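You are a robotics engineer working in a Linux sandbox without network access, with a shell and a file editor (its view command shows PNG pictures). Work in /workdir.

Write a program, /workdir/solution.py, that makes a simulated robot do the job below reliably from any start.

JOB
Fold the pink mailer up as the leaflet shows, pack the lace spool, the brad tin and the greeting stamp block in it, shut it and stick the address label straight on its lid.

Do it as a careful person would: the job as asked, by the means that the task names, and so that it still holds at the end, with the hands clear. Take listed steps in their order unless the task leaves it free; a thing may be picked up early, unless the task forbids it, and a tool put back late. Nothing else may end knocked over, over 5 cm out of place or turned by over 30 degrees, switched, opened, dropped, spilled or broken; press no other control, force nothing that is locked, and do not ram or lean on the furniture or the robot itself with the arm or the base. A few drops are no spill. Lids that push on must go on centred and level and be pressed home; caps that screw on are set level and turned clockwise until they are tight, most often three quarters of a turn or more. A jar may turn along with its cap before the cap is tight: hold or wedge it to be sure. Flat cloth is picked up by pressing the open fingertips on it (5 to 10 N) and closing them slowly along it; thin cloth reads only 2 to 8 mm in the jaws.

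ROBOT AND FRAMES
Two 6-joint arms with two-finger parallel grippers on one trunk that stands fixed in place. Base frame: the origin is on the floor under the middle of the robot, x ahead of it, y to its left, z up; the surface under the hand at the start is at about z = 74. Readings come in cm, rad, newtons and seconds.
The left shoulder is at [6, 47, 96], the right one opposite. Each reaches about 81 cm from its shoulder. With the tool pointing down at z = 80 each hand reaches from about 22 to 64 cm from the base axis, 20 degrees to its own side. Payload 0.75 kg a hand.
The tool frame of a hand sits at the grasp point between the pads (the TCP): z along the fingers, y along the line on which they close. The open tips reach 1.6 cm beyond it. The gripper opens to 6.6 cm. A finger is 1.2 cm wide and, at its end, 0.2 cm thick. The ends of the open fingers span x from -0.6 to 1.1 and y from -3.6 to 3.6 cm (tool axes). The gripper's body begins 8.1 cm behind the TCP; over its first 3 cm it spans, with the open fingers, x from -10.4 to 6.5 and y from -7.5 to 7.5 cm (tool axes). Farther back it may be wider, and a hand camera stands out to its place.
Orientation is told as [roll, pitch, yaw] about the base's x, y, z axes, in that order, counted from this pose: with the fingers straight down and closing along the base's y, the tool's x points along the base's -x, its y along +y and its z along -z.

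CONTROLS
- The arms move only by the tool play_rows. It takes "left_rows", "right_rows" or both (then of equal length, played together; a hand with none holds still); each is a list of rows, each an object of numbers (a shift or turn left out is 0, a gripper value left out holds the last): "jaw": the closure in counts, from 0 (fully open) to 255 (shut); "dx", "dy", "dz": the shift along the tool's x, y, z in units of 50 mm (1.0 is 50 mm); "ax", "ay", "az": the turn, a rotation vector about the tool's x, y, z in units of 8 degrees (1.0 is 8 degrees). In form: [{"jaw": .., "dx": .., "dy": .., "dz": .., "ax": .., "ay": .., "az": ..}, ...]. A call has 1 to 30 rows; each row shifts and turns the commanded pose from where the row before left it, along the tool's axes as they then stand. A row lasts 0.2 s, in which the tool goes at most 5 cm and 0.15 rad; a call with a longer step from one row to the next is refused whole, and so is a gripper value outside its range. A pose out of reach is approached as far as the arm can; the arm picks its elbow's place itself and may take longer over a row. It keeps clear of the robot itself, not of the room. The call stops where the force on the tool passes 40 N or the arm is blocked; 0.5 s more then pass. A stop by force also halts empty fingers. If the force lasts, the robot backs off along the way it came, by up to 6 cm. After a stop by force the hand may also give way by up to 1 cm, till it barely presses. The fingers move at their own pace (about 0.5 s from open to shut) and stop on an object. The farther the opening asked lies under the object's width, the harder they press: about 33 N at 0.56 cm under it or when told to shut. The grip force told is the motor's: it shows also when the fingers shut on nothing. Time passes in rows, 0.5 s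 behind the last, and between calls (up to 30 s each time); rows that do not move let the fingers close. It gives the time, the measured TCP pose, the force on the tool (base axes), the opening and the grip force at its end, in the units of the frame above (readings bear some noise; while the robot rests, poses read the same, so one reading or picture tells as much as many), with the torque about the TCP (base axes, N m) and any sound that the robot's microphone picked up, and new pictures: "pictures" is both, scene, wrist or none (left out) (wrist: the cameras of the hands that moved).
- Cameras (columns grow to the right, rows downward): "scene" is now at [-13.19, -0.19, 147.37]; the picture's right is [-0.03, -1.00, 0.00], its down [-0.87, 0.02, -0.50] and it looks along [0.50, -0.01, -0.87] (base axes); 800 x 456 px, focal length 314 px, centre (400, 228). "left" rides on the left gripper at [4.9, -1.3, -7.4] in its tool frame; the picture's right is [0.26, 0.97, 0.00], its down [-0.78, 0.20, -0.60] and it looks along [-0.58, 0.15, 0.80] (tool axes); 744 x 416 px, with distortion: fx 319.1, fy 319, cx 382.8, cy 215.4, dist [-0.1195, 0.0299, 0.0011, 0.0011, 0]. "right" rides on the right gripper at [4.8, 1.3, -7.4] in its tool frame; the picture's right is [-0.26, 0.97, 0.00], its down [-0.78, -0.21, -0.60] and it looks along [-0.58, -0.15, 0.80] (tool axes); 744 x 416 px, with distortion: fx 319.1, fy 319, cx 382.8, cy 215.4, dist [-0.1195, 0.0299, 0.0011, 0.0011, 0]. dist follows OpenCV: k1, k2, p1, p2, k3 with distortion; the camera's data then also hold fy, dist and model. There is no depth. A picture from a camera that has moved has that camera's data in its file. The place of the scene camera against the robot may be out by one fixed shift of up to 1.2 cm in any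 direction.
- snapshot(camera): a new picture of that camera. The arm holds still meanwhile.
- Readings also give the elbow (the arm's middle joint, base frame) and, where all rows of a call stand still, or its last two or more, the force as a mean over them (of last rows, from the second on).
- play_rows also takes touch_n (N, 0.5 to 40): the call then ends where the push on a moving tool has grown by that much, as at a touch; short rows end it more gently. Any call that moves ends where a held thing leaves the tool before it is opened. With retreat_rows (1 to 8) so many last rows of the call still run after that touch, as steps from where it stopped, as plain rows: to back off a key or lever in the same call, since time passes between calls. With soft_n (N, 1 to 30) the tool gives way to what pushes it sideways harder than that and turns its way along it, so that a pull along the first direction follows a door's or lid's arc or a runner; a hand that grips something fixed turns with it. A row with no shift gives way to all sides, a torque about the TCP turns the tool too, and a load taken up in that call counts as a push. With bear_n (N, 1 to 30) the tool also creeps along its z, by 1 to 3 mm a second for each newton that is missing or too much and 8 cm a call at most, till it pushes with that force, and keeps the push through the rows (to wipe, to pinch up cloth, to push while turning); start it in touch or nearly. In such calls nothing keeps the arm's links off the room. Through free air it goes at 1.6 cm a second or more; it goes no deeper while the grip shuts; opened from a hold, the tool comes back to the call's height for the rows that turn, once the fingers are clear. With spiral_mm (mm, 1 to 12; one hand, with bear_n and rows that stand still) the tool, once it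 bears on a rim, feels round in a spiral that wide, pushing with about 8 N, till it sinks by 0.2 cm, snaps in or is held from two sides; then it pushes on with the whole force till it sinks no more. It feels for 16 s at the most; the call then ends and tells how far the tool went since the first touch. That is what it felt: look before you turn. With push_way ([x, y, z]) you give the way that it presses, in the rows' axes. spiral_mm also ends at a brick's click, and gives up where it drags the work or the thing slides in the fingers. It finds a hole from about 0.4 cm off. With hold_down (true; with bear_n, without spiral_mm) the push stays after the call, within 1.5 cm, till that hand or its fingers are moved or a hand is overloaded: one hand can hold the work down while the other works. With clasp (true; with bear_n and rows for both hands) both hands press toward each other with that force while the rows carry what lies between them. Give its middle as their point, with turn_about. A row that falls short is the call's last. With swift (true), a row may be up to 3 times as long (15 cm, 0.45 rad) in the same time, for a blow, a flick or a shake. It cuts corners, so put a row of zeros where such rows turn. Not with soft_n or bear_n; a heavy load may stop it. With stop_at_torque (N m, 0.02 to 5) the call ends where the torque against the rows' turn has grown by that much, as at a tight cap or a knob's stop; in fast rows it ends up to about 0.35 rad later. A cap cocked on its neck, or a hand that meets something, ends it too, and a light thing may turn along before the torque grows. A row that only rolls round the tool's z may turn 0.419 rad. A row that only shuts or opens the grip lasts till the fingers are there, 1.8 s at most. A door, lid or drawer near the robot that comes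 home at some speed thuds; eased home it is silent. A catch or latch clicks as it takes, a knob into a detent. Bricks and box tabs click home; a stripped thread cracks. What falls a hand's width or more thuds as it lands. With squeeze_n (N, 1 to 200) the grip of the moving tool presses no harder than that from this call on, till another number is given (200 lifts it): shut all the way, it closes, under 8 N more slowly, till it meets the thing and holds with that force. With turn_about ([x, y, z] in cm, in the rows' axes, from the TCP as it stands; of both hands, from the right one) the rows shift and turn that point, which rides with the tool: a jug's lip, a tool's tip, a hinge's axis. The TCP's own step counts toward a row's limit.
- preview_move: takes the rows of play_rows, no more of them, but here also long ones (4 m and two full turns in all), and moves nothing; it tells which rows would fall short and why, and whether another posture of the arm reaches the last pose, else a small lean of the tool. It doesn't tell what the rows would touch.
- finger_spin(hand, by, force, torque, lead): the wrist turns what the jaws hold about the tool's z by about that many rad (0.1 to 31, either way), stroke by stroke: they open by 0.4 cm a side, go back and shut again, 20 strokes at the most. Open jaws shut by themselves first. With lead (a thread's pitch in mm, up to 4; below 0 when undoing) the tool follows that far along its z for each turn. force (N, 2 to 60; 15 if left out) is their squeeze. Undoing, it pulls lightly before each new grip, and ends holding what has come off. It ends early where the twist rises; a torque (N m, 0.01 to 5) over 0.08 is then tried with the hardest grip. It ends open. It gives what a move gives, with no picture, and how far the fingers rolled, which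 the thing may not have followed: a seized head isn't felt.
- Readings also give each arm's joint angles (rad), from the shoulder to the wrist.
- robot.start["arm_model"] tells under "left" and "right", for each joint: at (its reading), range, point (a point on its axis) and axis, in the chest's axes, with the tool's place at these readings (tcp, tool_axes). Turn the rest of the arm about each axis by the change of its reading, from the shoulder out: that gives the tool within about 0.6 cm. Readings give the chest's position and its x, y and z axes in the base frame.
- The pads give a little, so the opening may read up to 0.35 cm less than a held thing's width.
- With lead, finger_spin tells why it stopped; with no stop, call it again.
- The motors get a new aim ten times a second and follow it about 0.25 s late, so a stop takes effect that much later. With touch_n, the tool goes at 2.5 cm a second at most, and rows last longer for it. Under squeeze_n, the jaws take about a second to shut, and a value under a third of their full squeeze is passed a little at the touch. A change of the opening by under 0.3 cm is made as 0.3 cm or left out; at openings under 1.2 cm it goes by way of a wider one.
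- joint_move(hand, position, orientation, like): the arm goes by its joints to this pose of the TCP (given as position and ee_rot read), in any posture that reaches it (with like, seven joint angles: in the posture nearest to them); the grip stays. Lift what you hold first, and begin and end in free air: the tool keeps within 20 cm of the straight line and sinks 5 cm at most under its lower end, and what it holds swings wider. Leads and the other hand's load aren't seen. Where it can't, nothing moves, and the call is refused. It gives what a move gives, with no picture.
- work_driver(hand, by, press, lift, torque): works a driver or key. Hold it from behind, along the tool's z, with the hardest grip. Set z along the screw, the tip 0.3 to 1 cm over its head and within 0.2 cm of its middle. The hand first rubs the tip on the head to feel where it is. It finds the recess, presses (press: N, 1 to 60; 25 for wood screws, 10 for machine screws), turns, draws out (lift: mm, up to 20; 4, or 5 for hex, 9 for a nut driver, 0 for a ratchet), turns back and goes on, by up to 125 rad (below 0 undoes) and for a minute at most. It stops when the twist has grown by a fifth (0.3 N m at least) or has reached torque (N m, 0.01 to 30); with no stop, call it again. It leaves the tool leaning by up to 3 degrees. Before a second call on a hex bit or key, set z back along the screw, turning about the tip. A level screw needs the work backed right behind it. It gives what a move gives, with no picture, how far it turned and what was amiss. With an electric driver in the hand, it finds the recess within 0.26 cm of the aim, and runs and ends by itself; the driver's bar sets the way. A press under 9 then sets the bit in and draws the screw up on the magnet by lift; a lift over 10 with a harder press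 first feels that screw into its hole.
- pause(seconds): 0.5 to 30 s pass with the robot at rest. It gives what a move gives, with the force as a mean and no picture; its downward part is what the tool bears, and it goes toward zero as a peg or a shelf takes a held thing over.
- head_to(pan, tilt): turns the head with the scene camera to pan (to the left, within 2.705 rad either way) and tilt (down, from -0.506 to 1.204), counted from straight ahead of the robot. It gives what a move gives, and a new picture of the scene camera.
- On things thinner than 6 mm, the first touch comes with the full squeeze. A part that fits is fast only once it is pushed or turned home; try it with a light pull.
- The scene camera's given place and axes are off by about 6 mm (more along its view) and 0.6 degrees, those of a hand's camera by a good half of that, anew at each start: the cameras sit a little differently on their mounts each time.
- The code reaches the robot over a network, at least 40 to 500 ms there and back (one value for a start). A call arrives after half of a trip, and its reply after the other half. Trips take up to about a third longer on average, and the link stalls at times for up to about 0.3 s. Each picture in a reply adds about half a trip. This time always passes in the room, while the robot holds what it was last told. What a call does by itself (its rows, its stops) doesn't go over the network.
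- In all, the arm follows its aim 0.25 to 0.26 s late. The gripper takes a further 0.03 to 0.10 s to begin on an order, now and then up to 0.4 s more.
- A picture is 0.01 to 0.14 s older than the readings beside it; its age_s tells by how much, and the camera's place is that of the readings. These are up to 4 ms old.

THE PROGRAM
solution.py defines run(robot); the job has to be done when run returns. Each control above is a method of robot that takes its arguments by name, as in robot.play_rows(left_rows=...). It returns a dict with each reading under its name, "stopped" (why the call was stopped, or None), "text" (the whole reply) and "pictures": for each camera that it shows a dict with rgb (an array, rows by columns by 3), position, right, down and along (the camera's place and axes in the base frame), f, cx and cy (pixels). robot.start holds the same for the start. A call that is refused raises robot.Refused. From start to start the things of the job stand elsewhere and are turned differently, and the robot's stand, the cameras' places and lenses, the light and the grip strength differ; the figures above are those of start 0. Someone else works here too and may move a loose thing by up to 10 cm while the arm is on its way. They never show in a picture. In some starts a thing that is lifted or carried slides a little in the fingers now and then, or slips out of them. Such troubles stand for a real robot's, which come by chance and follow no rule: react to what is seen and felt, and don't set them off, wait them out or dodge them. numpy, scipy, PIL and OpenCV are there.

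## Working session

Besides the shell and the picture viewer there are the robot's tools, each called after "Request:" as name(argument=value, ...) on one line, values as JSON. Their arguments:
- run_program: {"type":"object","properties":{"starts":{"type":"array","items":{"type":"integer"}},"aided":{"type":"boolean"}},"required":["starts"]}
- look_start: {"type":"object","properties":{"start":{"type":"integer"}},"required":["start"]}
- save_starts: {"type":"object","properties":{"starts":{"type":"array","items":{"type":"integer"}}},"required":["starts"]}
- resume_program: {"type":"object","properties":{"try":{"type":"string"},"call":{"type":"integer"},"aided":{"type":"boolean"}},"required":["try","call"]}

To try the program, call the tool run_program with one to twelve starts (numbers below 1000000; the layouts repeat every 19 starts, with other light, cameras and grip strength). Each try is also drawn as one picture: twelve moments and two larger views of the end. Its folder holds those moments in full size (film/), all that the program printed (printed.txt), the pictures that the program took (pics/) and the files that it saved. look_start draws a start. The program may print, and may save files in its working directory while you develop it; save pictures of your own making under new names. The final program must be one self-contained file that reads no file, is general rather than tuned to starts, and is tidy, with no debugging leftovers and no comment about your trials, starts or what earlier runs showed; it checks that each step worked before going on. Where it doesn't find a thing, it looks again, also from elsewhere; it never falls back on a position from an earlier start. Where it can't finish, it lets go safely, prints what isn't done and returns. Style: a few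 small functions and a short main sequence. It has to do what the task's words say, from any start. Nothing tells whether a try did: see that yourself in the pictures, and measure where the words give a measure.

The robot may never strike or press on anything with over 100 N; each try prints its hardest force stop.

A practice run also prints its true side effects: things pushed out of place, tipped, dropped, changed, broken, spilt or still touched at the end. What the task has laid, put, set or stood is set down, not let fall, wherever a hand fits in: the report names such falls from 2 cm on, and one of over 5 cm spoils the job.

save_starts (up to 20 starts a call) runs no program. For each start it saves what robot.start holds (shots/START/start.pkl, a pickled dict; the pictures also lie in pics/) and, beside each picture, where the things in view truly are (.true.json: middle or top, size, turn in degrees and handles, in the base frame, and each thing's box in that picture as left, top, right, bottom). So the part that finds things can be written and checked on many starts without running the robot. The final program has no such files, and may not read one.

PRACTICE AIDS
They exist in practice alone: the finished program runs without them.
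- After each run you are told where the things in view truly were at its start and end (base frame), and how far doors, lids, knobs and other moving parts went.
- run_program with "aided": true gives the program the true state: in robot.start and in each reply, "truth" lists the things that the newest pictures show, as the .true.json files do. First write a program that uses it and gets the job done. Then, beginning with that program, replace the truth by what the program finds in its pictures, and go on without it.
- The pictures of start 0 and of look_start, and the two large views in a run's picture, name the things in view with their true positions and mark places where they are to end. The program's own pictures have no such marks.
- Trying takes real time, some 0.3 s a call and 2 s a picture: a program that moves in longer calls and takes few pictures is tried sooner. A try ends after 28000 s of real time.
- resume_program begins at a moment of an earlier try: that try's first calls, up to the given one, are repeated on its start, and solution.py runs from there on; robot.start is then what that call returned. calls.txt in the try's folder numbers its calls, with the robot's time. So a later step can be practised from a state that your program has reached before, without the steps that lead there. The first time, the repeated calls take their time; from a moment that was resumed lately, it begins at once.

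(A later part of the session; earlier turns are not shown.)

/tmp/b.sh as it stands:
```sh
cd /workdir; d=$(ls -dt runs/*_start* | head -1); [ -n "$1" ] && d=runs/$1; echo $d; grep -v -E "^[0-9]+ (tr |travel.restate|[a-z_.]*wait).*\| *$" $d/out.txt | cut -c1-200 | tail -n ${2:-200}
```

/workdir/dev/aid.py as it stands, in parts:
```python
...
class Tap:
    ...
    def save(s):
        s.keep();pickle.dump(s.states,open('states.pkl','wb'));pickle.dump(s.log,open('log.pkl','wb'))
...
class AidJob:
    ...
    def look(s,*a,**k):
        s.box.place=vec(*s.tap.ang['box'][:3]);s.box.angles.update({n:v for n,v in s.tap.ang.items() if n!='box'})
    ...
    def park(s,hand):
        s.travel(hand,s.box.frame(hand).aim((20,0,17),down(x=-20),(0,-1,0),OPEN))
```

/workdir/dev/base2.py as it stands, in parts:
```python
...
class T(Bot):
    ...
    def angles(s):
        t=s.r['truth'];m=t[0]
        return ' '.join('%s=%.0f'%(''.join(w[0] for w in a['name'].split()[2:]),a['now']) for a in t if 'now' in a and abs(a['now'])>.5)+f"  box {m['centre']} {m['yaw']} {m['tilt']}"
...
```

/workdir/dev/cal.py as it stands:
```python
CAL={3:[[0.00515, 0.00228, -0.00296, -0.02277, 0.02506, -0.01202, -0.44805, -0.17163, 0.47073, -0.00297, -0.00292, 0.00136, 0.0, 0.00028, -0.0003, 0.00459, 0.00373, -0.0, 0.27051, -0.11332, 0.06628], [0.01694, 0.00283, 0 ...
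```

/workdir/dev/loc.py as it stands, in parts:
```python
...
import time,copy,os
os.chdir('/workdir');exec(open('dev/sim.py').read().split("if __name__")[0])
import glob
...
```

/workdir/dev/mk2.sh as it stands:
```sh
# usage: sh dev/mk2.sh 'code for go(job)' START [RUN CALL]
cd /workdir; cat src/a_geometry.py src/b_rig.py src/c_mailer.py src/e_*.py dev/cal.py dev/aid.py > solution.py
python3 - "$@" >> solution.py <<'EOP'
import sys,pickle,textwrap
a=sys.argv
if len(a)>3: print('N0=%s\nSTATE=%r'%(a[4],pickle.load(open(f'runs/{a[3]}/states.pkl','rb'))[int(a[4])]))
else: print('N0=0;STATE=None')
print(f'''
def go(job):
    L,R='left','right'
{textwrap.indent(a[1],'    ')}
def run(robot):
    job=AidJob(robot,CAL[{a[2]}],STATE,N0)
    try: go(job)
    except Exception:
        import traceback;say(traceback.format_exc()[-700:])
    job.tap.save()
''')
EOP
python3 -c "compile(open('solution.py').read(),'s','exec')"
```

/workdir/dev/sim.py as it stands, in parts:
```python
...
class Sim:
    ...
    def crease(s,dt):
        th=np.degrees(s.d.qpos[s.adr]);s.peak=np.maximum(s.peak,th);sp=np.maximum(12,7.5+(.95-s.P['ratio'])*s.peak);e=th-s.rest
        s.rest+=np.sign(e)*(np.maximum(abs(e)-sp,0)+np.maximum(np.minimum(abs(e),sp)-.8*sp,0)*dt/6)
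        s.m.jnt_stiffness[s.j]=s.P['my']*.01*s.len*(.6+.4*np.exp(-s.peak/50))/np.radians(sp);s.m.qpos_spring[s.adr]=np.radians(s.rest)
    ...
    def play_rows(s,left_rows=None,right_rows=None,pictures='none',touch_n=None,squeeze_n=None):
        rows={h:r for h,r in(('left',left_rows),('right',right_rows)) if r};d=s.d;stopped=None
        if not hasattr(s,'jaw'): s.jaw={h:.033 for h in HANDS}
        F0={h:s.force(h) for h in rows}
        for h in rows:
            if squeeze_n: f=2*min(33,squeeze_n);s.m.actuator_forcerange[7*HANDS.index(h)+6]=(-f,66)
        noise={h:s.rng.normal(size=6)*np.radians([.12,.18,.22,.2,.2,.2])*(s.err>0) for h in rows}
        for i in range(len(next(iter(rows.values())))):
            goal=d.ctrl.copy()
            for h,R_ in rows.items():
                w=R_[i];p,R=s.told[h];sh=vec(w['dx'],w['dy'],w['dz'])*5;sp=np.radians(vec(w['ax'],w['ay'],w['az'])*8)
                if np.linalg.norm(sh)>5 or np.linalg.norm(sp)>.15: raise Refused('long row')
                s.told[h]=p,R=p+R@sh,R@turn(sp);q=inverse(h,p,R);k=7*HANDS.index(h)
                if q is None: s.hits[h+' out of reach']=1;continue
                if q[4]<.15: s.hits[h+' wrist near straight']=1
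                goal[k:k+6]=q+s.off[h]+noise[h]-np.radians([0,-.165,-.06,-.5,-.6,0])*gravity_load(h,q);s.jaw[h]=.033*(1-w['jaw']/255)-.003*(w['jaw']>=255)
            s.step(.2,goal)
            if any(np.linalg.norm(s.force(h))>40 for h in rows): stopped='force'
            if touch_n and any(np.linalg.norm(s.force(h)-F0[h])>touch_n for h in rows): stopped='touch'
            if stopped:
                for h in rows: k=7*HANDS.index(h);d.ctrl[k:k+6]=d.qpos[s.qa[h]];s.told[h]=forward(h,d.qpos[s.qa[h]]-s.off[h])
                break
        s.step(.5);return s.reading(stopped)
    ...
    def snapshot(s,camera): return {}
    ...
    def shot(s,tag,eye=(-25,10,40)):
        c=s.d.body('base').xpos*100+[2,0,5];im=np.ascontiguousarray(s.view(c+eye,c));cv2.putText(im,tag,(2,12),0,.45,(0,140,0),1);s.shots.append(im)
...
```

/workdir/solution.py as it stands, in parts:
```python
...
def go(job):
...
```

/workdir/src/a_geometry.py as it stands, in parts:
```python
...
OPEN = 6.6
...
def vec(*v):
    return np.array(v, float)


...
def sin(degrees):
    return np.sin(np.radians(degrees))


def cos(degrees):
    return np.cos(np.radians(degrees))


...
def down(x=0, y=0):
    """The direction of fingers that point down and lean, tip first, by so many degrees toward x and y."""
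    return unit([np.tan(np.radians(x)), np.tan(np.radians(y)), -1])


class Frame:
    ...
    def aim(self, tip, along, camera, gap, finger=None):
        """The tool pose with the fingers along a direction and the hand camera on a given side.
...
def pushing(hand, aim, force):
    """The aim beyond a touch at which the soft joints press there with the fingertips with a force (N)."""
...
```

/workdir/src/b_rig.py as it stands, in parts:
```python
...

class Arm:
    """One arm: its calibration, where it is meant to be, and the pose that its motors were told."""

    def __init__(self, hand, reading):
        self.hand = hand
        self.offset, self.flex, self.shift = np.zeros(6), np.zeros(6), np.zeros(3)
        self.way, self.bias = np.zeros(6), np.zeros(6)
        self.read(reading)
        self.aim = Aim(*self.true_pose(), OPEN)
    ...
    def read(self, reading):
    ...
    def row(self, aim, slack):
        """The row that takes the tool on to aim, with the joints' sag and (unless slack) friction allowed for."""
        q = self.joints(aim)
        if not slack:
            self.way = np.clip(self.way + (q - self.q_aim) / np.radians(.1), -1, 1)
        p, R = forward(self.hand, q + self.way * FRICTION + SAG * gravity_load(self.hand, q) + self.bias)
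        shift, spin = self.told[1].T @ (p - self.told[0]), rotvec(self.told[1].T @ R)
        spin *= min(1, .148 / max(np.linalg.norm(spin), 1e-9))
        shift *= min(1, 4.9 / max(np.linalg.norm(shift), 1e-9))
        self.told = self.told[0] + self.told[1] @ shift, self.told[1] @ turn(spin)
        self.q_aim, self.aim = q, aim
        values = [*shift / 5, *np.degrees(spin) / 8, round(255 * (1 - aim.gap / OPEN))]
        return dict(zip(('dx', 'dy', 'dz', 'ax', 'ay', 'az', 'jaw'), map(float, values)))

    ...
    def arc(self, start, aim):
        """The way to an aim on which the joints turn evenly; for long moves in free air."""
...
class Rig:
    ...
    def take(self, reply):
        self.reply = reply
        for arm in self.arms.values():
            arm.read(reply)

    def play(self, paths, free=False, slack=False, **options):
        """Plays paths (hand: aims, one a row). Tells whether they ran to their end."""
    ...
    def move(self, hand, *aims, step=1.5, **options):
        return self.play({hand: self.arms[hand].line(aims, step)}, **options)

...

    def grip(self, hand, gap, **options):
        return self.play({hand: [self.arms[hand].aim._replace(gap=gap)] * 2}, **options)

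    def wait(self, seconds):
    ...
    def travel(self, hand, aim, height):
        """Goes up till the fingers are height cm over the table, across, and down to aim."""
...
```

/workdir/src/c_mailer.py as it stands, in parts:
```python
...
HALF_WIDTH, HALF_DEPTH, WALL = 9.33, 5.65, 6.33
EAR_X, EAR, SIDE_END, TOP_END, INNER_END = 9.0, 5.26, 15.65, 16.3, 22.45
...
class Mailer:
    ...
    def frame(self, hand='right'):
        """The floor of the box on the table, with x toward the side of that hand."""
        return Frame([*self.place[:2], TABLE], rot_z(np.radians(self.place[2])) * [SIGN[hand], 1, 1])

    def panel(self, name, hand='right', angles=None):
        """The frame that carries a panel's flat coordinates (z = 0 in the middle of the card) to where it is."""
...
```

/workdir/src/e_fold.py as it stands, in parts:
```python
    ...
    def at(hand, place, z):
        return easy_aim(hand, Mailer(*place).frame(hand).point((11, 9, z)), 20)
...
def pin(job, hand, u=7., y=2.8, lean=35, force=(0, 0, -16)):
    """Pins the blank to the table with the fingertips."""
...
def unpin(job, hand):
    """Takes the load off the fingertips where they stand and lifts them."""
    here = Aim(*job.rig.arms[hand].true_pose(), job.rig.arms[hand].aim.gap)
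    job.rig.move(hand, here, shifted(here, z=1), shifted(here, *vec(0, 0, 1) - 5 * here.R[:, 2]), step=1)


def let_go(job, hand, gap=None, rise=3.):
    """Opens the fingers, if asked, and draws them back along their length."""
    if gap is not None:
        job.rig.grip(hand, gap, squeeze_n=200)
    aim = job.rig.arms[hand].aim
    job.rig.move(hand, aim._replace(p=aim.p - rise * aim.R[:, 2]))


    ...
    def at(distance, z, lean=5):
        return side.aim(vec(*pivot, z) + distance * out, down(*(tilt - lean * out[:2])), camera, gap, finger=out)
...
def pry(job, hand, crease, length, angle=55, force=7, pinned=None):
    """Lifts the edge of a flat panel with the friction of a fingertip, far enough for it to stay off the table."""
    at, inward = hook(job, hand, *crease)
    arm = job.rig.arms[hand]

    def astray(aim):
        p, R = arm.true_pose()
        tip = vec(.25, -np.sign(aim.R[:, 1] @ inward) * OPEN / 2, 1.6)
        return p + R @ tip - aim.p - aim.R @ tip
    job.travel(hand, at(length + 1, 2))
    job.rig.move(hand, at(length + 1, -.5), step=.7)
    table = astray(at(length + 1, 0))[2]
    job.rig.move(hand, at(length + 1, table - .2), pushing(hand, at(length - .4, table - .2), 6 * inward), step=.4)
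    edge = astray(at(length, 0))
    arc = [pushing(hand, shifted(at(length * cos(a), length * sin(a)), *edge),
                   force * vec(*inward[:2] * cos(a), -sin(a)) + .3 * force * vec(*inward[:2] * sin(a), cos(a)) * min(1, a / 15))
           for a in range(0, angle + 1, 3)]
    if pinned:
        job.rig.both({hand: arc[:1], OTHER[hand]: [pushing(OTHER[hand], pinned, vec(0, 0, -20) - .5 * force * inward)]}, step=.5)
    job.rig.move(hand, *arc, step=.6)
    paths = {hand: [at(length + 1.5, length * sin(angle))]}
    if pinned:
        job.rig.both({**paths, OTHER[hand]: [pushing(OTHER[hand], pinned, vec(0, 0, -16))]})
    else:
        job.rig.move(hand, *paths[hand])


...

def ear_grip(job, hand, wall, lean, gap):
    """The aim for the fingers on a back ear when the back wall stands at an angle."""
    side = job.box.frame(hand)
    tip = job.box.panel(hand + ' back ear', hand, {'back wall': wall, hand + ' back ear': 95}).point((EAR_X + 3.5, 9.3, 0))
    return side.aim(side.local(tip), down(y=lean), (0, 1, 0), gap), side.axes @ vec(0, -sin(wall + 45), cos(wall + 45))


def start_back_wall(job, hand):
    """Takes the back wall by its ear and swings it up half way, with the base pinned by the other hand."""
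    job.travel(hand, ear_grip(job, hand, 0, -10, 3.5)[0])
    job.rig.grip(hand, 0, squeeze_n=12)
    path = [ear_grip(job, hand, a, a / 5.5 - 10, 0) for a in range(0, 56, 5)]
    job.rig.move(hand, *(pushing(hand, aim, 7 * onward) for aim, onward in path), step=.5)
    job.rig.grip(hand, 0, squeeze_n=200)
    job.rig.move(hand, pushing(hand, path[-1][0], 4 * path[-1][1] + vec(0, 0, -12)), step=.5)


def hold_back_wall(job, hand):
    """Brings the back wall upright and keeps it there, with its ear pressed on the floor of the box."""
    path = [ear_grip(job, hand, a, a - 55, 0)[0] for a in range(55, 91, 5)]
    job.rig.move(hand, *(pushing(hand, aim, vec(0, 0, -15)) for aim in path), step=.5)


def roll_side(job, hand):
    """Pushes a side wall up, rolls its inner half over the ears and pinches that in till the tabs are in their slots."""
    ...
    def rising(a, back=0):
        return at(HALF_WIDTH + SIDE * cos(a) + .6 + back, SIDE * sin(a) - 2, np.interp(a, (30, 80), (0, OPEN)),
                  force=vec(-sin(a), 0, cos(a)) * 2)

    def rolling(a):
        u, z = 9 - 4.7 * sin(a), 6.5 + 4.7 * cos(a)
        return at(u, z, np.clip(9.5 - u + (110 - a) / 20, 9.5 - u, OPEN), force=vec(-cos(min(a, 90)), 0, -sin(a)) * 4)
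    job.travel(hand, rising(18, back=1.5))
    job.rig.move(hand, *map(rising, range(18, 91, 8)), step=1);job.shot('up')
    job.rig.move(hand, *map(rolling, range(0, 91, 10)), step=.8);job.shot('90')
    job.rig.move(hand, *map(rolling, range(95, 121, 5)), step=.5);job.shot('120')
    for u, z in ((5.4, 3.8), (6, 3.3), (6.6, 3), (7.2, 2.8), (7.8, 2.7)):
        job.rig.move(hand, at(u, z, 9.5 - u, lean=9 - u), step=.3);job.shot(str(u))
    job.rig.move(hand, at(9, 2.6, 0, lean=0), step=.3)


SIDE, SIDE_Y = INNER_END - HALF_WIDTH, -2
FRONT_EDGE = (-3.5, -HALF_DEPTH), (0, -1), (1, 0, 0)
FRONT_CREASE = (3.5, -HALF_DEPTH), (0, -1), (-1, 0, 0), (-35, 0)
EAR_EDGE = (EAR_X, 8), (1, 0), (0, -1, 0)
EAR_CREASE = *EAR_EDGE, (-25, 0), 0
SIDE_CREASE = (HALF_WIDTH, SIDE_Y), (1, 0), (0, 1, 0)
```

```bash
sh /tmp/b.sh
```

```text
runs/042_start0
80 tr l [20.1 -0.1 17] e[0.1 -0.1 0] F[-3 4 -1] w6.6 | lbe=90 rbe=90 fw=81 lfe=83 rfe=85 box[37.1 -5.2 -87 0] 
81 go.unpin r [3.9 8.1 6] e[0 -0.1 0] F[-4 5 -4] w0.0 |  
84 go.pin l [2 1.5 0.5] e[-1.7 1.1 3.4] F[0 0 21] w0.0 |  
87 start_back_wall.grip r [8.9 9 3.2] e[0.2 -0.3 -0.4] F[4 -7 0] w2.0 |  
88 go.start_back_wall r [9.6 5.2 4.6] e[1.7 1.8 -0.1] F[-3 14 -3] w0.2 | bw=30 box[36.4 -5.4 -91 0] 
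89 start_back_wall.grip r [9.7 5.1 4.6] e[1.8 1.7 -0.1] F[2 6 -9] w0.2 |  
90 go.start_back_wall r [9.7 5.1 4.6] e[0.9 1.6 1] F[3 4 17] w0.2 |  
91 go.unpin l [4.2 1.5 6] e[0.1 0 -0.1] F[-6 5 -3] w0.0 |  box[35.9 -5.6 -89 0] 
93 go.hold_back_wall r [8.9 2.4 4.3] e[-0.6 0.9 2] F[7 -6 30] w0.2 | bw=65 rbe=95 box[34.7 -5.7 -90 0] 
96 tr l [20.2 -2 2.2] e[0 0 -0.1] F[0 0 2] w6.6 |  box[34.6 -5.7 -89 0] 
97 go.pry l [20.1 -1.9 0.4] e[-0.1 0.1 0.6] F[6 -5 21] w6.6 |  
98 go.pry l [19.1 -1.7 0.4] e[1.3 0.8 -0.1] F[14 -6 10] w6.6 | bw=66 
99 go.pry l [14.4 -2.4 9.6] e[-0.1 0.2 0.2] F[4 -3 0] w6.6 | lwt=4 
100 go.pry l [10.8 -2.4 12] e[0.1 0.1 0.1] F[4 -3 0] w6.6 | bw=68 box[34.5 -5.8 -88 0] 
101 go.pry l [20.7 -1.8 12.4] e[0 0.2 0.1] F[-5 4 -1] w6.6 |  
103 go.roll_side l [12.9 -2.2 10.9] e[-0.1 0 0.1] F[4 -2 0] w6.6 | bw=70 
104 go.roll_side l [7.6 -2 5.8] e[0 0.1 0.2] F[4 -3 2] w6.2 |  
105 go.roll_side l [7.4 -2.1 3.5] e[0 0 0] F[0 0 2] w4.6 |  
106 go.roll_side l [7.4 -2 3.7] e[0 0 0] F[5 -3 2] w4.1 |  
107 go.roll_side l [7.8 -2 3.3] e[0 0 0] F[0 0 2] w3.5 | bw=72 
108 go.roll_side l [8.3 -2.1 2.7] e[0.2 -0.1 -0.2] F[4 -2 2] w2.9 |  box[34.4 -5.8 -87 0] 
109 go.roll_side l [8.5 -2.1 2.6] e[0.1 -0.1 -0.2] F[1 1 1] w2.3 |  
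110 go.roll_side l [8.7 -2 2.5] e[0.1 0 -0.1] F[-2 1 0] w1.7 |  
111 go.roll_side l [9 -2 2.5] e[0 0 -0.1] F[6 -4 0] w0.2 |  
113 let_go.grip r [8.7 3.3 3.9] e[-0.6 0.6 1.6] F[0 0 0] w2.0 | bw=32 rbe=90 box[34.3 -6 -88 0]  right hand out of reach, approached as far as the arm can: row 1 (row 1: the arm can't take that pose f
114 go.let_go r [9 -1.7 9] e[0.7 -0.5 -1.4] F[-4 2 -3] w2.0 |  
118 go.pry r [20.4 -1.9 0.4] e[0.2 0.1 0.6] F[9 -10 33] w6.6 |  
119 go.pry r [19.7 -1.6 0.4] e[1.8 0.6 0] F[18 -10 22] w6.6 |  
120 go.pry r [15.5 -1.8 9.5] e[0.1 0.4 0.3] F[1 0 -3] w6.6 | row=33 rwt=11 riw=10 box[34.5 -5.9 -89 0] 
121 go.pry r [11.6 -2.1 12] e[0.2 0.2 -0.1] F[5 -3 1] w6.6 | row=56 
122 go.pry r [20.6 -1.9 12.6] e[-0.1 0.1 0.3] F[-3 4 -1] w6.6 | row=22 rwt=0 riw=0 
124 go.roll_side r [13 -2 10.7] e[0.1 0.1 -0.1] F[4 -2 0] w6.6 | row=85 rwt=8 riw=8 box[34.6 -5.8 -88 0] 
125 go.roll_side r [7.5 -1.9 5.9] e[-0.1 0.2 0.1] F[3 -2 4] w6.1 | row=91 rwt=78 riw=19 
126 go.roll_side r [7.2 -1.9 3.7] e[-0.2 0.2 0.1] F[-1 1 4] w4.6 | riw=51 
127 go.roll_side r [7.3 -1.9 3.6] e[-0.1 0.1 0] F[4 -3 2] w4.1 | riw=56 
128 go.roll_side r [7.7 -1.8 3.2] e[-0.1 0.2 0] F[-1 1 3] w3.6 | row=88 riw=68 box[34.7 -5.7 -87 0] 
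129 go.roll_side r [8 -1.9 2.8] e[0 0.1 -0.2] F[1 -1 2] w2.9 | rwt=75 riw=80 
130 go.roll_side r [8.3 -1.8 2.7] e[0 0.2 -0.1] F[0 0 3] w2.1 | riw=88 
131 go.roll_side r [8.7 -1.9 2.6] e[0 0.1 -0.1] F[-2 0 2] w1.7 | rwt=68 riw=103 
132 go.roll_side r [8.9 -1.9 2.6] e[-0.1 0.1 0] F[3 -4 1] w0.8 | row=90 riw=111 
134 let_go.grip r [9 -2.7 2.6] e[-0.1 0 0] F[0 -1 1] w3.0 | rwt=65 riw=99 
135 go.let_go r [9 -2.7 10.9] e[-0.1 0.1 0.3] F[0 1 -3] w3.0 | row=51 rwt=43 riw=60 box[34.4 -6 -88 0] 
137 let_go.grip l [8.9 -1.8 2.4] e[-0.1 0.1 -0.2] F[2 -1 1] w3.0 |  box[34.6 -6 -88 13] 
138 go.let_go l [8.9 -1.8 10.8] e[-0.1 0.1 0.2] F[-1 0 -3] w3.0 |  box[34.6 -6.1 -84 31] 
```

```bash
cd /workdir; ls runs/042_start0/pics runs/042_start0/film | head -40; grep -E "^113 " runs/042_start0/out.txt | cut -c150-600; python3 - <<'E'
import pickle,numpy as np
np.set_printoptions(precision=0,suppress=True)
for l in pickle.load(open('runs/042_start0/log.pkl','rb')):
    if l['n'] in(86,88,93,112,113,118,124,125): print(l['n'],np.degrees(l['r']['right_joint angles']))
from PIL import Image
import glob
fs=sorted(glob.glob('runs/042_start0/pics/*scene.png'))[-3:]
im=Image.new('RGB',(1350,400))
for i,f in enumerate(fs): im.paste(Image.open(f).crop((320,80,530,267)).resize((450,400),Image.LANCZOS),(450*i,0))
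im.save('v/a.png')
E
```

```text
runs/042_start0/film:
00_29s.png
01_54s.png
02_72s.png
03_112s.png
04_138s.png
05_167s.png
06_190s.png
07_229s.png
08_278s.png
09_313s.png
10_360s.png
11_408s.png

runs/042_start0/pics:
125_scene.json
125_scene.png
145_scene.json
145_scene.png
168_scene.json
168_scene.png
m can: row 1 (row 1: the arm can't take that pose from this posture; short by 0.0 cm and 0.052 rad)
86 [  38.   53.    0.   57.    5.   78. -147.]
88 [  42.   39.    0.   81.   -1.   60. -139.]
93 [ 60.  30.   0. 111. -62.  37. -68.]
113 [ 60.  30.   0. 111. -62.  36. -67.]
118 [  35.   23.    0.  125.    8.   30. -153.]
124 [  45.   14.    0.  112.    5.   50. -139.]
125 [  50.   25.    0.  105.    4.   46. -134.]
```

View /workdir/v/a.png

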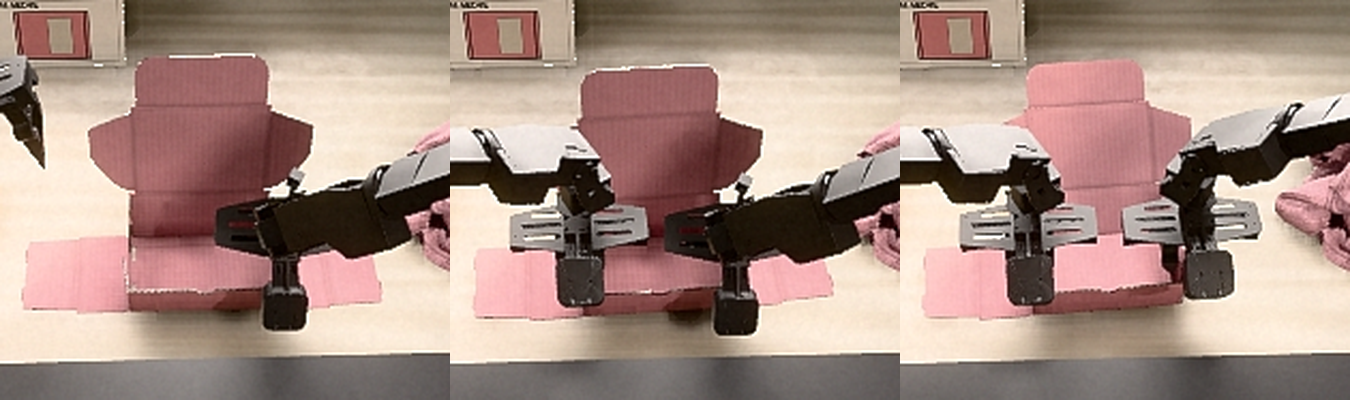

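```bash
cd /workdir; python3 - <<'E'
s=open('src/b_rig.py').read()
s=s.replace('''    def grip(self, hand, gap, **options):
        return self.play({hand: [self.arms[hand].aim._replace(gap=gap)] * 2}, **options)
''','''    def grip(self, hand, gap, squeeze=200):
        """Opens or shuts the fingers and tells the opening that they come to."""
        arm = self.arms[hand]
        arm.aim = arm.aim._replace(gap=gap)
        self.take(self.robot.play_rows(**{hand + '_rows': [{'jaw': jaw(gap)}]}, squeeze_n=squeeze))
        return arm.gap
''')
s=s.replace("round(255 * (1 - aim.gap / OPEN))]","jaw(aim.gap)]")
s=s.replace('''class Arm:''','''def jaw(gap):
    return round(255 * (1 - gap / OPEN))


class Arm:''')
open('src/b_rig.py','w').write(s)
s=open('dev/sim.py').read()
s=s.replace("w=R_[i];p,R=s.told[h]","w={**dict(dx=0,dy=0,dz=0,ax=0,ay=0,az=0),**R_[i]};p,R=s.told[h]")
open('dev/sim.py','w').write(s)
s=open('src/e_fold.py').read()
s=s.replace("job.rig.grip(hand, gap, squeeze_n=200)","job.rig.grip(hand, gap)").replace("job.rig.grip(hand, 0, squeeze_n=12)","job.rig.grip(hand, 0, squeeze=16)").replace("job.rig.grip(hand, 0, squeeze_n=200)","job.rig.grip(hand, 0)")
s=s.replace("ear_grip(job, hand, a, a - 55, 0)[0]","ear_grip(job, hand, a, .77 * (a - 55), 0)[0]")
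s=s.replace("    job.rig.move(hand, *arc, step=.6)\n","    if length > 10:\n        for a in arc[:5]: job.rig.move(hand, a, step=.6)\n        arc = arc[5:]\n    job.rig.move(hand, *arc, step=.6)\n")
a=s.index("    def rolling(a):");b=s.index("SIDE, SIDE_Y =")
s=s[:a]+'''    def rolling(a):
        radius = np.interp(a, (0, 80, 170), (4.7, 3.4, 5))
        u, z = 9 - radius * sin(a) - .45 * (a > 90) * -cos(a), 6.5 + radius * cos(a)
        gap = np.clip(9.5 - u + (110 - a) / 20, 9.5 - u, OPEN)
        return at(u, z, gap, np.interp(a, (120, 170), (6, 0)), vec(-cos(min(a, 90)), 0, -sin(a)) * 19 / radius)
    job.travel(hand, rising(18, back=1.5))
    job.rig.move(hand, *map(rising, range(18, 91, 8)), step=1);job.shot('up')
    job.rig.move(hand, *map(rolling, range(0, 91, 10)), step=.8);job.shot('90')
    for a in range(100, 171, 20):
        job.rig.move(hand, *map(rolling, range(a - 5, a + 11, 5)), step=.5);job.shot(str(a))
    job.rig.move(hand, at(8.7, 1.5, .6, lean=0), step=.3)
    job.rig.grip(hand, 0)


'''+s[b:]
open('src/e_fold.py','w').write(s)
E
cat > /tmp/x.txt <<'E'
h=R;o=L
job.park(L);unpin(job,R);job.park(R)
t=pin(job,o,u=2,y=1.5,lean=25,force=(0,0,-20));job.look()
start_back_wall(job,h);job.look()
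unpin(job,o);job.park(o)
hold_back_wall(job,h);job.look()
pry(job,o,SIDE_CREASE,SIDE,66);job.look()
roll_side(job,o);job.look();job.shot('end')
job.tap.snapshot(camera='scene')
job.rig.grip(o,3)
E
sh dev/mk2.sh "$(cat /tmp/x.txt)" 0 041_start0 79
```

```text
(no output)
```

Request:
resume_program(try="041_start0", call=79, aided=true)

```text
start 0: the program ran to its end; ended at 344 s after 37 calls; force stops 0; side effects: swap box right back ear is still touched; picture: runs/043_start0/film.png
truly, at the start (base frame, cm): pink mailer middle [31.5, -7.0, 74.1], turned -54.0 degrees; lace spool middle [28.0, 34.5, 75.3], turned 88.0 degrees; pink mailer inside top [31.9, -6.8, 74.3], turned -54.0 degrees; brad tin middle [27.6, 25.1, 75.3], turned -92.0 degrees; greeting stamp block middle [32.8, 29.6, 75.3], turned -92.0 degrees; address label middle [39.6, 29.4, 82.0], turned -92.0 degrees; pink mailer back wall middle [38.6, -1.8, 74.1], turned to -0.0 degrees (shut 90.0, open 0.0); pink mailer left back ear middle [31.7, 7.4, 74.1], turned to 0.0 degrees (shut 90.0, open 0.0); pink mailer lid middle [45.6, 3.3, 74.1], turned to -0.0 degrees (shut 90.0, open 0.0); pink mailer left outer wall middle [24.1, 3.0, 74.1], turned to -0.0 degrees (shut 90.0, open 0.0); pink mailer right back ear middle [45.3, -11.1, 74.1], turned to 0.0 degrees (shut 90.0, open 0.0); pink mailer front wall middle [24.5, -12.2, 74.1], turned to 0.0 degrees (shut 90.0, open 0.0); pink mailer left lid wing middle [39.4, 11.8, 74.1], turned to 0.0 degrees (shut 90.0, open 0.0); pink mailer right outer wall middle [39.0, -17.1, 74.1], turned to -0.0 degrees (shut 90.0, open 0.0); pink mailer left wall top middle [22.1, 5.8, 74.1], turned to 0.0 degrees (shut 90.0, open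 0.0); pink mailer right lid wing middle [51.9, -5.1, 74.1], turned to 0.0 degrees (shut 90.0, open 0.0)
truly, at the end (base frame, cm): pink mailer middle [34.4, -5.7, 74.2], turned -89.0 degrees; lace spool middle [28.0, 34.5, 75.3], turned 88.0 degrees; pink mailer inside top [34.8, -5.7, 74.3], turned -89.0 degrees; brad tin middle [27.6, 25.1, 75.3], turned -92.0 degrees; greeting stamp block middle [32.8, 29.6, 75.3], turned -92.0 degrees; address label middle [39.6, 29.4, 82.0], turned -92.0 degrees; pink mailer left front ear middle [30.5, 3.6, 77.5], turned to 82.7 degrees (shut 90.0, open 0.0); pink mailer right back ear middle [39.8, -14.4, 78.0], turned to 93.6 degrees (shut 90.0, open 0.0); pink mailer left outer wall middle [34.1, 6.8, 74.2], turned to -0.0 degrees (shut 90.0, open 0.0); pink mailer left back ear middle [39.4, 3.4, 78.1], turned to 90.4 degrees (shut 90.0, open 0.0); pink mailer right outer wall middle [34.6, -18.2, 74.2], turned to 0.1 degrees (shut 90.0, open 0.0); pink mailer left wall top middle [34.0, 10.3, 74.2], turned to 2.2 degrees (shut 90.0, open 0.0); pink mailer right lid wing middle [46.9, -15.9, 83.9], turned to 0.1 degrees (shut 90.0, open 0.0); pink mailer front wall middle [28.2, -5.8, 77.2], turned to 81.3 degrees (shut 90.0, open 0.0); pink mailer right wall top middle [34.7, -21.7, 74.2], turned to -0.0 degrees (shut 90.0, open 0.0); pink mailer back wall middle [41.8, -5.5, 76.8], turned to 55.9 degrees (shut 90.0, open 0.0)
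truly, parts that move: pink mailer back wall turns from 90 (shut) to 0 (open) degrees: -0 at the start, -0 to 55.9 on the way, 55.9 at the end; pink mailer left back ear turns from 90 (shut) to 0 (open) degrees: 0 at the start, 0 to 90.5 on the way, 90.4 at the end; pink mailer lid turns from 90 (shut) to 0 (open) degrees: -0 at the start, -0 to 0.2 on the way, -0 at the end; pink mailer left outer wall turns from 90 (shut) to 0 (open) degrees: -0 at the start, -0 to 2.4 on the way, -0 at the end; pink mailer right back ear turns from 90 (shut) to 0 (open) degrees: 0 at the start, 0 to 93.6 on the way, 93.6 at the end; pink mailer front wall turns from 90 (shut) to 0 (open) degrees: 0 at the start, 0 to 81.3 on the way, 81.3 at the end; pink mailer left lid wing turns from 90 (shut) to 0 (open) degrees: 0 at the start, 0 to 0.1 on the way, 0.1 at the end; pink mailer right outer wall turns from 90 (shut) to 0 (open) degrees: -0 at the start, -0 to 0.2 on the way, 0.1 at the end
```

```bash
sh /tmp/b.sh
```

```text
runs/043_start0
80 tr l [20.1 0 17] e[0.1 0 0] F[-3 4 -1] w6.6 | lbe=90 rbe=90 fw=81 lfe=83 rfe=85 box[37.1 -5.2 -87 0] 
81 go.unpin r [3.9 8.1 6] e[-0.1 -0.1 0] F[-4 5 -4] w0.0 |  
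84 go.pin l [1.9 1.5 0.5] e[-1.8 1.1 3.4] F[-5 4 22] w0.0 |  
87 start_back_wall.grip r [9 9 3.4] e[0.3 -0.3 -0.3] F[5 -7 1] w0.2 |  
88 go.start_back_wall r [9.6 5.4 4.8] e[1.7 2 0.1] F[-4 14 -5] w0.2 | bw=28 box[36.4 -5.4 -91 0] 
89 start_back_wall.grip r [9.6 5.4 4.8] e[1.7 1.9 0.1] F[0 12 -7] w0.2 |  
90 go.start_back_wall r [9.6 5.4 4.8] e[0.8 1.9 1.2] F[0 6 15] w0.2 |  
91 go.unpin l [4.2 1.4 5.9] e[0.1 0 -0.1] F[-5 4 -4] w0.0 |  box[36 -5.5 -89 0] 
93 go.hold_back_wall r [9 2.9 4.8] e[-0.5 1.4 2.5] F[4 -3 28] w0.2 | bw=55 rbe=93 box[34.7 -5.6 -91 0] 
95 tr l [20.2 -2 2.2] e[0 0 -0.1] F[0 1 2] w6.6 |  box[34.6 -5.6 -90 0] 
96 go.pry l [20.3 -2 0.3] e[0.1 0 0.5] F[7 -6 27] w6.6 |  
97 go.pry l [19.1 -1.6 0.3] e[1.3 0.8 -0.1] F[15 -5 14] w6.6 |  
98 go.pry l [19.1 -1.6 0.3] e[1.2 0.6 -0.4] F[5 2 -3] w6.6 |  
99 go.pry l [19.1 -1.7 0.9] e[1.2 0.6 -0.5] F[7 -1 -4] w6.6 | low=2 
100 go.pry l [19 -1.7 1.6] e[1.2 0.6 -0.5] F[8 -1 -3] w6.6 | lwt=4 liw=4 
101 go.pry l [18.8 -1.7 2.4] e[1.1 0.6 -0.4] F[9 -2 -2] w6.6 | low=1 lwt=9 liw=8 
102 go.pry l [18.5 -1.7 3.2] e[1 0.6 -0.3] F[7 -2 -2] w6.6 | lwt=12 liw=12 
103 go.pry l [12.4 -2.5 11.1] e[0 0 0] F[5 -2 0] w6.6 |  
104 go.pry l [10.8 -2.4 11.9] e[0 0.1 0] F[5 -3 0] w6.6 |  
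105 go.pry l [20.7 -1.9 12.4] e[0 0.1 0.1] F[-4 3 -1] w6.6 | liw=-2 
106 tr l [23.8 -1.9 2] e[0.1 0 -0.3] F[0 0 3] w0.0 | lwt=2 box[34.5 -5.7 -89 0] 
107 go.roll_side l [13 -2.2 10.9] e[0.1 0 0.1] F[4 -3 0] w6.6 |  
108 go.roll_side l [8.2 -2.1 5.8] e[0 0 0.2] F[5 -2 2] w5.0 |  
109 go.roll_side l [7.6 -2.1 4.5] e[0 0.1 0.2] F[5 -2 1] w4.3 |  
110 go.roll_side l [7.7 -2.1 3.4] e[0 0 0.2] F[5 -3 1] w4.0 |  
111 go.roll_side l [7.9 -2 2.5] e[-0.1 0.1 0.3] F[4 -2 2] w3.2 |  
112 go.roll_side l [8.5 -1.9 1.8] e[-0.2 0.1 0.3] F[5 -2 1] w1.9 |  
113 go.roll_side l [9 -2 1.6] e[0 0 0.1] F[-7 4 -3] w0.7 |  
114 roll_side.grip l [9 -2 1.6] e[0 0 0.1] F[-6 4 0] w0.2 |  
116 go.grip l [9.1 -1.8 1.6] e[0.1 0 0.1] F[3 -2 0] w3.0 |  
```

```bash
cd /workdir
python3 - <<'E'
s=open('src/e_fold.py').read()
s=s.replace("    if length > 10:\n        for a in arc[:5]: job.rig.move(hand, a, step=.6)\n        arc = arc[5:]\n","")
a=s.index("def ear_grip");b=s.index("SIDE, SIDE_Y =")
s=s[:a]+'''def ear_grip(job, hand, wall, slant, gap=0):
    """The aim for fingers that hold a back ear at some slant, with the back wall at an angle."""
    ear = job.box.panel(hand + ' back ear', hand, {'back wall': wall, hand + ' back ear': 90})
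    return ear.aim((EAR_X + 3.2, 9.2, 0), (-cos(slant), -sin(slant), 0), (-sin(slant), cos(slant), 0), gap)


def swing_back_wall(job, hand, last, slant):
    """Takes the back wall by its ear and turns it up to an angle, bearing down so that the floor stays flat."""
    first = job.box.angles['back wall']
    grip = ear_grip(job, hand, first, slant, 3.5)
    job.travel(hand, grip._replace(p=grip.p - 3.5 * grip.R[:, 2]))
    job.rig.move(hand, grip)
    job.rig.grip(hand, 0)
    job.rig.move(hand, *(pushing(hand, ear_grip(job, hand, a, slant), vec(0, 0, -7 - a / 10))
                         for a in np.linspace(first, last, 12)), step=.8)


def release_back_wall(job, hand, slant):
    """Lets the back wall sink till it stands by itself, and lets go."""
    first = job.box.angles['back wall']
    job.rig.move(hand, *(pushing(hand, ear_grip(job, hand, first * t, slant), vec(0, 0, -5)) for t in (1, .85, .7, .55)))
    let_go(job, hand, 3.5, 4)


def roll_side(job, hand):
    """Pushes a side wall up, rolls its inner half over the ears and pinches that in till the tabs are in their slots."""
    side = job.box.frame(hand)

    def at(u, z, gap, lean=6, force=(0, 0, 0)):
        aim = side.aim((u, SIDE_Y, z), down(x=-lean), (0, 1, 0), gap, finger=(-1, 0, 0))
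        return pushing(hand, aim, side.axes @ force)

    def rolling(a):
        radius = np.interp(a, (55, 85, 170), (4.5, 3.5, 5))
        u, z = 9 - radius * sin(a) + .45 * min(0, cos(a)), 6.5 + radius * cos(a)
        gap = np.clip(9.5 - u + (110 - a) / 20, 9.5 - u, OPEN)
        return at(u, z, gap, np.interp(a, (120, 170), (6, 0)), vec(-cos(min(a, 90)), 0, -sin(a)) * 19 / radius)
    job.travel(hand, at(24, 1.2, 0))
    job.rig.move(hand, *(at(*point, force=(-3, 0, 0)) for point in RISING), step=.8);job.shot('up')
    job.rig.move(hand, *map(rolling, range(55, 96, 10)), step=.8);job.shot('90')
    for a in range(100, 171, 20):
        job.rig.move(hand, *map(rolling, range(a - 5, a + 11, 5)), step=.5);job.shot(str(a))
    job.rig.move(hand, at(8.7, 1.5, .6, lean=0), step=.3)
    job.rig.grip(hand, 0)


RISING = (21, 1.8, 0), (20, 3.7, 0), (18.7, 5.7, 0), (15.1, 8.2, 2), (11.5, 9.5, 4), (7.9, 9.7, 6)
'''+s[b:]
s=s.replace("SIDE_CREASE = (HALF_WIDTH, SIDE_Y), (1, 0), (0, 1, 0)","SIDE_CREASE = (16, SIDE_Y), (1, 0), (0, 1, 0)").replace("SIDE, SIDE_Y = INNER_END - HALF_WIDTH, -2","SIDE, SIDE_Y = INNER_END - 16, -2.6")
open('src/e_fold.py','w').write(s)
E
cat > /tmp/x.txt <<'E'
h=R;o=L
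job.park(L);unpin(job,R)
swing_back_wall(job,h,62,20);job.look()
release_back_wall(job,h,20);job.look()
swing_back_wall(job,h,89,55);job.look()
pry(job,o,SIDE_CREASE,SIDE,66);job.look()
roll_side(job,o);job.look();job.shot('end')
job.tap.snapshot(camera='scene')
job.rig.grip(o,3)
E
sh dev/mk2.sh "$(cat /tmp/x.txt)" 0 041_start0 79
```

```text
(no output)
```

Request:
resume_program(try="041_start0", call=79, aided=true)

```text
start 0: the program ran to its end; ended at 279 s after 12 calls; force stops 1, the hardest at 45 N; side effects: none; picture: runs/044_start0/film.png
truly, at the start (base frame, cm): pink mailer middle [31.5, -7.0, 74.1], turned -54.0 degrees; lace spool middle [28.0, 34.5, 75.3], turned 88.0 degrees; pink mailer inside top [31.9, -6.8, 74.3], turned -54.0 degrees; brad tin middle [27.6, 25.1, 75.3], turned -92.0 degrees; greeting stamp block middle [32.8, 29.6, 75.3], turned -92.0 degrees; address label middle [39.6, 29.4, 82.0], turned -92.0 degrees; pink mailer back wall middle [38.6, -1.8, 74.1], turned to -0.0 degrees (shut 90.0, open 0.0); pink mailer left back ear middle [31.7, 7.4, 74.1], turned to 0.0 degrees (shut 90.0, open 0.0); pink mailer lid middle [45.6, 3.3, 74.1], turned to -0.0 degrees (shut 90.0, open 0.0); pink mailer left outer wall middle [24.1, 3.0, 74.1], turned to -0.0 degrees (shut 90.0, open 0.0); pink mailer right back ear middle [45.3, -11.1, 74.1], turned to 0.0 degrees (shut 90.0, open 0.0); pink mailer front wall middle [24.5, -12.2, 74.1], turned to 0.0 degrees (shut 90.0, open 0.0); pink mailer left lid wing middle [39.4, 11.8, 74.1], turned to 0.0 degrees (shut 90.0, open 0.0); pink mailer right outer wall middle [39.0, -17.1, 74.1], turned to -0.0 degrees (shut 90.0, open 0.0); pink mailer left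 wall top middle [22.1, 5.8, 74.1], turned to 0.0 degrees (shut 90.0, open 0.0); pink mailer right lid wing middle [51.9, -5.1, 74.1], turned to 0.0 degrees (shut 90.0, open 0.0)
truly, at the end (base frame, cm): pink mailer middle [32.6, -5.5, 74.4], turned -87.0 degrees; lace spool middle [28.0, 34.5, 75.3], turned 88.0 degrees; pink mailer inside top [33.0, -5.4, 74.5], turned -87.0 degrees; brad tin middle [27.6, 25.1, 75.3], turned -92.0 degrees; greeting stamp block middle [32.8, 29.6, 75.3], turned -92.0 degrees; address label middle [39.6, 29.4, 82.0], turned -92.0 degrees; pink mailer right back ear middle [41.6, -14.1, 76.7], turned to 89.4 degrees (shut 90.0, open 0.0); pink mailer right lid wing middle [50.5, -15.2, 74.8], turned to -0.0 degrees (shut 90.0, open 0.0); pink mailer back wall middle [41.4, -5.1, 74.2], turned to 2.4 degrees (shut 90.0, open 0.0); pink mailer lid middle [50.0, -4.7, 74.8], turned to 6.4 degrees (shut 90.0, open 0.0); pink mailer right outer wall middle [33.1, -17.9, 74.4], turned to 0.1 degrees (shut 90.0, open 0.0); pink mailer right front ear middle [29.5, -14.8, 77.9], turned to 84.7 degrees (shut 90.0, open 0.0); pink mailer right wall top middle [33.3, -21.4, 74.4], turned to 0.0 degrees (shut 90.0, open 0.0); pink mailer right inner wall middle [33.5, -24.8, 74.4], turned to 0.1 degrees (shut 90.0, open 0.0); pink mailer left inner wall middle [31.7, 13.9, 74.4], turned to -0.0 degrees (shut 90.0, open 0.0); pink mailer left wall top middle [31.8, 10.5, 74.4], turned to -0.0 degrees (shut 90.0, open 0.0)
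truly, parts that move: pink mailer back wall turns from 90 (shut) to 0 (open) degrees: -0 at the start, -0 to 16.9 on the way, 2.4 at the end; pink mailer left back ear turns from 90 (shut) to 0 (open) degrees: 0 at the start, 0 to 90.5 on the way, 90.3 at the end; pink mailer lid turns from 90 (shut) to 0 (open) degrees: -0 at the start, -0.4 to 25.5 on the way, 6.4 at the end; pink mailer left outer wall turns from 90 (shut) to 0 (open) degrees: -0 at the start, -0 to 0.1 on the way, 0.1 at the end; pink mailer right back ear turns from 90 (shut) to 0 (open) degrees: 0 at the start, 0 to 90.2 on the way, 89.4 at the end; pink mailer front wall turns from 90 (shut) to 0 (open) degrees: 0 at the start, 0 to 80.9 on the way, 80.9 at the end; pink mailer left lid wing turns from 90 (shut) to 0 (open) degrees: 0 at the start, 0 to 0.1 on the way, 0.1 at the end; pink mailer right outer wall turns from 90 (shut) to 0 (open) degrees: -0 at the start, -0 to 0.7 on the way, 0.1 at the end
```

```bash
sh /tmp/b.sh
```

```text
runs/044_start0
80 tr l [20.1 0 17] e[0.1 0 0] F[-3 4 -1] w6.6 | lbe=90 rbe=90 fw=81 lfe=83 rfe=85 box[37.1 -5.2 -87 0] 
81 go.unpin r [3.9 8.1 6] e[-0.1 -0.1 0.1] F[-4 5 -4] w0.0 |  
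84 go.swing_back_wall r [9 9.2 3.4] e[0 0 0] F[-7 11 -2] w3.5 |  
85 swing_back_wall.grip r [9 9.2 3.4] e[0 0 0.1] F[-7 10 1] w0.2 |  
86 go.swing_back_wall r [9.4 4.7 5] e[-0.2 0.9 1.8] F[1 0 2] w0.2 | bw=17 box[33.9 -5.6 -88 3] stopped in row 24 (right hand): the force on the tool passed its limit at 45 N (
87 go.release_back_wall r [8.8 9.1 4.3] e[-0.4 0.6 1] F[4 -5 3] w0.2 | bw=3 l=26 box[33.3 -5.5 -87 30] 
88 let_go.grip r [8.7 9.1 4.3] e[-0.4 0.7 1] F[-1 2 1] w3.5 | l=6 box[32.6 -5.5 -87 2] 
89 release_back_wall.let_go r [8.7 9.6 8.1] e[-0.5 0.4 0.8] F[0 1 -3] w3.5 |  
.look()
    ~~~~~~~~~~~~~~~^^^^^^^^^^^^^
  File "solution.py", line 521, in swing_back_wall
    job.travel(hand, grip._replace(p=grip.p - 3.5 * grip.R[:, 2]))
    ~~~~~~~~~~^^^^^^^^^^^^^^^^^^^^^^^^^^^^^^^^^^^^^^^^^^^^^^^^^^^^
  File "solution.py", line 628, in travel
    else: s.rig.travel(hand,aim,s.height)
          ~~~~~~~~~~~~^^^^^^^^^^^^^^^^^^^
  File "solution.py", line 328, in travel
    path = arm.line([up], 3) + arm.arc(up, over) + [over] + arm.line([aim], 2, start=over)
                               ~~~~~~~^^^^^^^^^^
  File "solution.py", line 254, in arc
    raise Failed(f'a place is out of the {self.hand} arm\'s reach')
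<run_path>.Failed: a place is out of the right arm's reach
```

```bash
cd /workdir; python3 - <<'E'
s=open('src/e_fold.py').read()
a=s.index("def swing_back_wall");b=s.index("def roll_side")
s=s[:a]+'''def swing_back_wall(job, hand, last, slant, lift, bear):
    """Takes the back wall by its ear and turns it up to an angle, with forces along the way and downward."""
    first = job.box.angles['back wall']
    grip = ear_grip(job, hand, first, slant, 3.5)
    job.travel(hand, grip._replace(p=grip.p - 3.5 * grip.R[:, 2]))
    job.rig.move(hand, grip)
    job.rig.grip(hand, 0)
    forces = {a: job.box.frame().axes @ vec(0, -lift * sin(a + 42), lift * cos(a + 42) - bear * a / 90)
              for a in np.linspace(first, last, 12)}
    job.rig.move(hand, *(pushing(hand, ear_grip(job, hand, a, slant), force) for a, force in forces.items()), step=.8)


def release_back_wall(job, hand, slant):
    """Lets the back wall sink till it stands by itself, and lets go."""
    first = job.box.angles['back wall']
    job.rig.move(hand, *(ear_grip(job, hand, first * t, slant) for t in (.85, .7, .55)))
    let_go(job, hand, 3.5, 4)


'''+s[b:]
open('src/e_fold.py','w').write(s)
E
cat > /tmp/x.txt <<'E'
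h=R;o=L
job.park(L);unpin(job,R);job.park(R)
pin(job,o,u=2,y=1.2,lean=25,force=(0,0,-19));job.look()
swing_back_wall(job,h,60,20,4,0);job.look()
release_back_wall(job,h,20);job.look()
unpin(job,o);job.park(o)
swing_back_wall(job,h,89,55,0,16);job.look()
pry(job,o,SIDE_CREASE,SIDE,66);job.look()
roll_side(job,o);job.look();job.shot('end')
job.tap.snapshot(camera='scene')
job.rig.grip(o,3)
E
sh dev/mk2.sh "$(cat /tmp/x.txt)" 0 041_start0 79
```

```text
(no output)
```

Request:
resume_program(try="041_start0", call=79, aided=true)

```text
start 0: the program ran to its end; ended at 291 s after 14 calls; force stops 0; side effects: none; picture: runs/045_start0/film.png
truly, at the start (base frame, cm): pink mailer middle [31.5, -7.0, 74.1], turned -54.0 degrees; lace spool middle [28.0, 34.5, 75.3], turned 88.0 degrees; pink mailer inside top [31.9, -6.8, 74.3], turned -54.0 degrees; brad tin middle [27.6, 25.1, 75.3], turned -92.0 degrees; greeting stamp block middle [32.8, 29.6, 75.3], turned -92.0 degrees; address label middle [39.6, 29.4, 82.0], turned -92.0 degrees; pink mailer back wall middle [38.6, -1.8, 74.1], turned to -0.0 degrees (shut 90.0, open 0.0); pink mailer left back ear middle [31.7, 7.4, 74.1], turned to 0.0 degrees (shut 90.0, open 0.0); pink mailer lid middle [45.6, 3.3, 74.1], turned to -0.0 degrees (shut 90.0, open 0.0); pink mailer left outer wall middle [24.1, 3.0, 74.1], turned to -0.0 degrees (shut 90.0, open 0.0); pink mailer right back ear middle [45.3, -11.1, 74.1], turned to 0.0 degrees (shut 90.0, open 0.0); pink mailer front wall middle [24.5, -12.2, 74.1], turned to 0.0 degrees (shut 90.0, open 0.0); pink mailer left lid wing middle [39.4, 11.8, 74.1], turned to 0.0 degrees (shut 90.0, open 0.0); pink mailer right outer wall middle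 [39.0, -17.1, 74.1], turned to -0.0 degrees (shut 90.0, open 0.0); pink mailer left wall top middle [22.1, 5.8, 74.1], turned to 0.0 degrees (shut 90.0, open 0.0); pink mailer right lid wing middle [51.9, -5.1, 74.1], turned to 0.0 degrees (shut 90.0, open 0.0)
truly, at the end (base frame, cm): pink mailer middle [37.6, -5.2, 76.3], turned -87.0 degrees; lace spool middle [28.0, 34.5, 75.3], turned 88.0 degrees; brad tin middle [27.6, 25.1, 75.3], turned -92.0 degrees; greeting stamp block middle [32.8, 29.6, 75.3], turned -92.0 degrees; address label middle [39.6, 29.4, 82.0], turned -92.0 degrees; pink mailer right front ear middle [35.9, -14.5, 80.8], turned to 84.9 degrees (shut 90.0, open 0.0); pink mailer right back ear middle [46.3, -13.8, 76.7], turned to 90.2 degrees (shut 90.0, open 0.0); pink mailer right outer wall middle [38.3, -17.7, 76.3], turned to 0.2 degrees (shut 90.0, open 0.0); pink mailer right wall top middle [38.4, -21.2, 76.3], turned to -0.1 degrees (shut 90.0, open 0.0); pink mailer front wall middle [33.0, -5.5, 81.5], turned to 80.7 degrees (shut 90.0, open 0.0); pink mailer back wall middle [46.0, -4.8, 74.2], turned to 21.9 degrees (shut 90.0, open 0.0); pink mailer right inner wall middle [38.6, -24.6, 76.3], turned to -0.1 degrees (shut 90.0, open 0.0); pink mailer right lid wing middle [55.2, -14.9, 74.2], turned to 0.1 degrees (shut 90.0, open 0.0); pink mailer left inner wall middle [36.6, 14.2, 76.3], turned to -0.0 degrees (shut 90.0, open 0.0); pink mailer left front ear middle [35.0, 4.0, 80.8], turned to 82.6 degrees (shut 90.0, open 0.0); pink mailer left wall top middle [36.8, 10.7, 76.3], turned to -0.1 degrees (shut 90.0, open 0.0)
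truly, parts that move: pink mailer back wall turns from 90 (shut) to 0 (open) degrees: -0 at the start, -0 to 60.5 on the way, 21.9 at the end; pink mailer left back ear turns from 90 (shut) to 0 (open) degrees: 0 at the start, 0 to 90.5 on the way, 90.4 at the end; pink mailer lid turns from 90 (shut) to 0 (open) degrees: -0 at the start, -0 to 0.2 on the way, 0.2 at the end; pink mailer left outer wall turns from 90 (shut) to 0 (open) degrees: -0 at the start, -0 to 0.1 on the way, 0.1 at the end; pink mailer right back ear turns from 90 (shut) to 0 (open) degrees: 0 at the start, 0 to 91.6 on the way, 90.2 at the end; pink mailer front wall turns from 90 (shut) to 0 (open) degrees: 0 at the start, 0 to 80.7 on the way, 80.7 at the end; pink mailer left lid wing turns from 90 (shut) to 0 (open) degrees: 0 at the start, 0 to 0.1 on the way, 0.1 at the end; pink mailer right outer wall turns from 90 (shut) to 0 (open) degrees: -0 at the start, -0 to 0.2 on the way, 0.2 at the end
```

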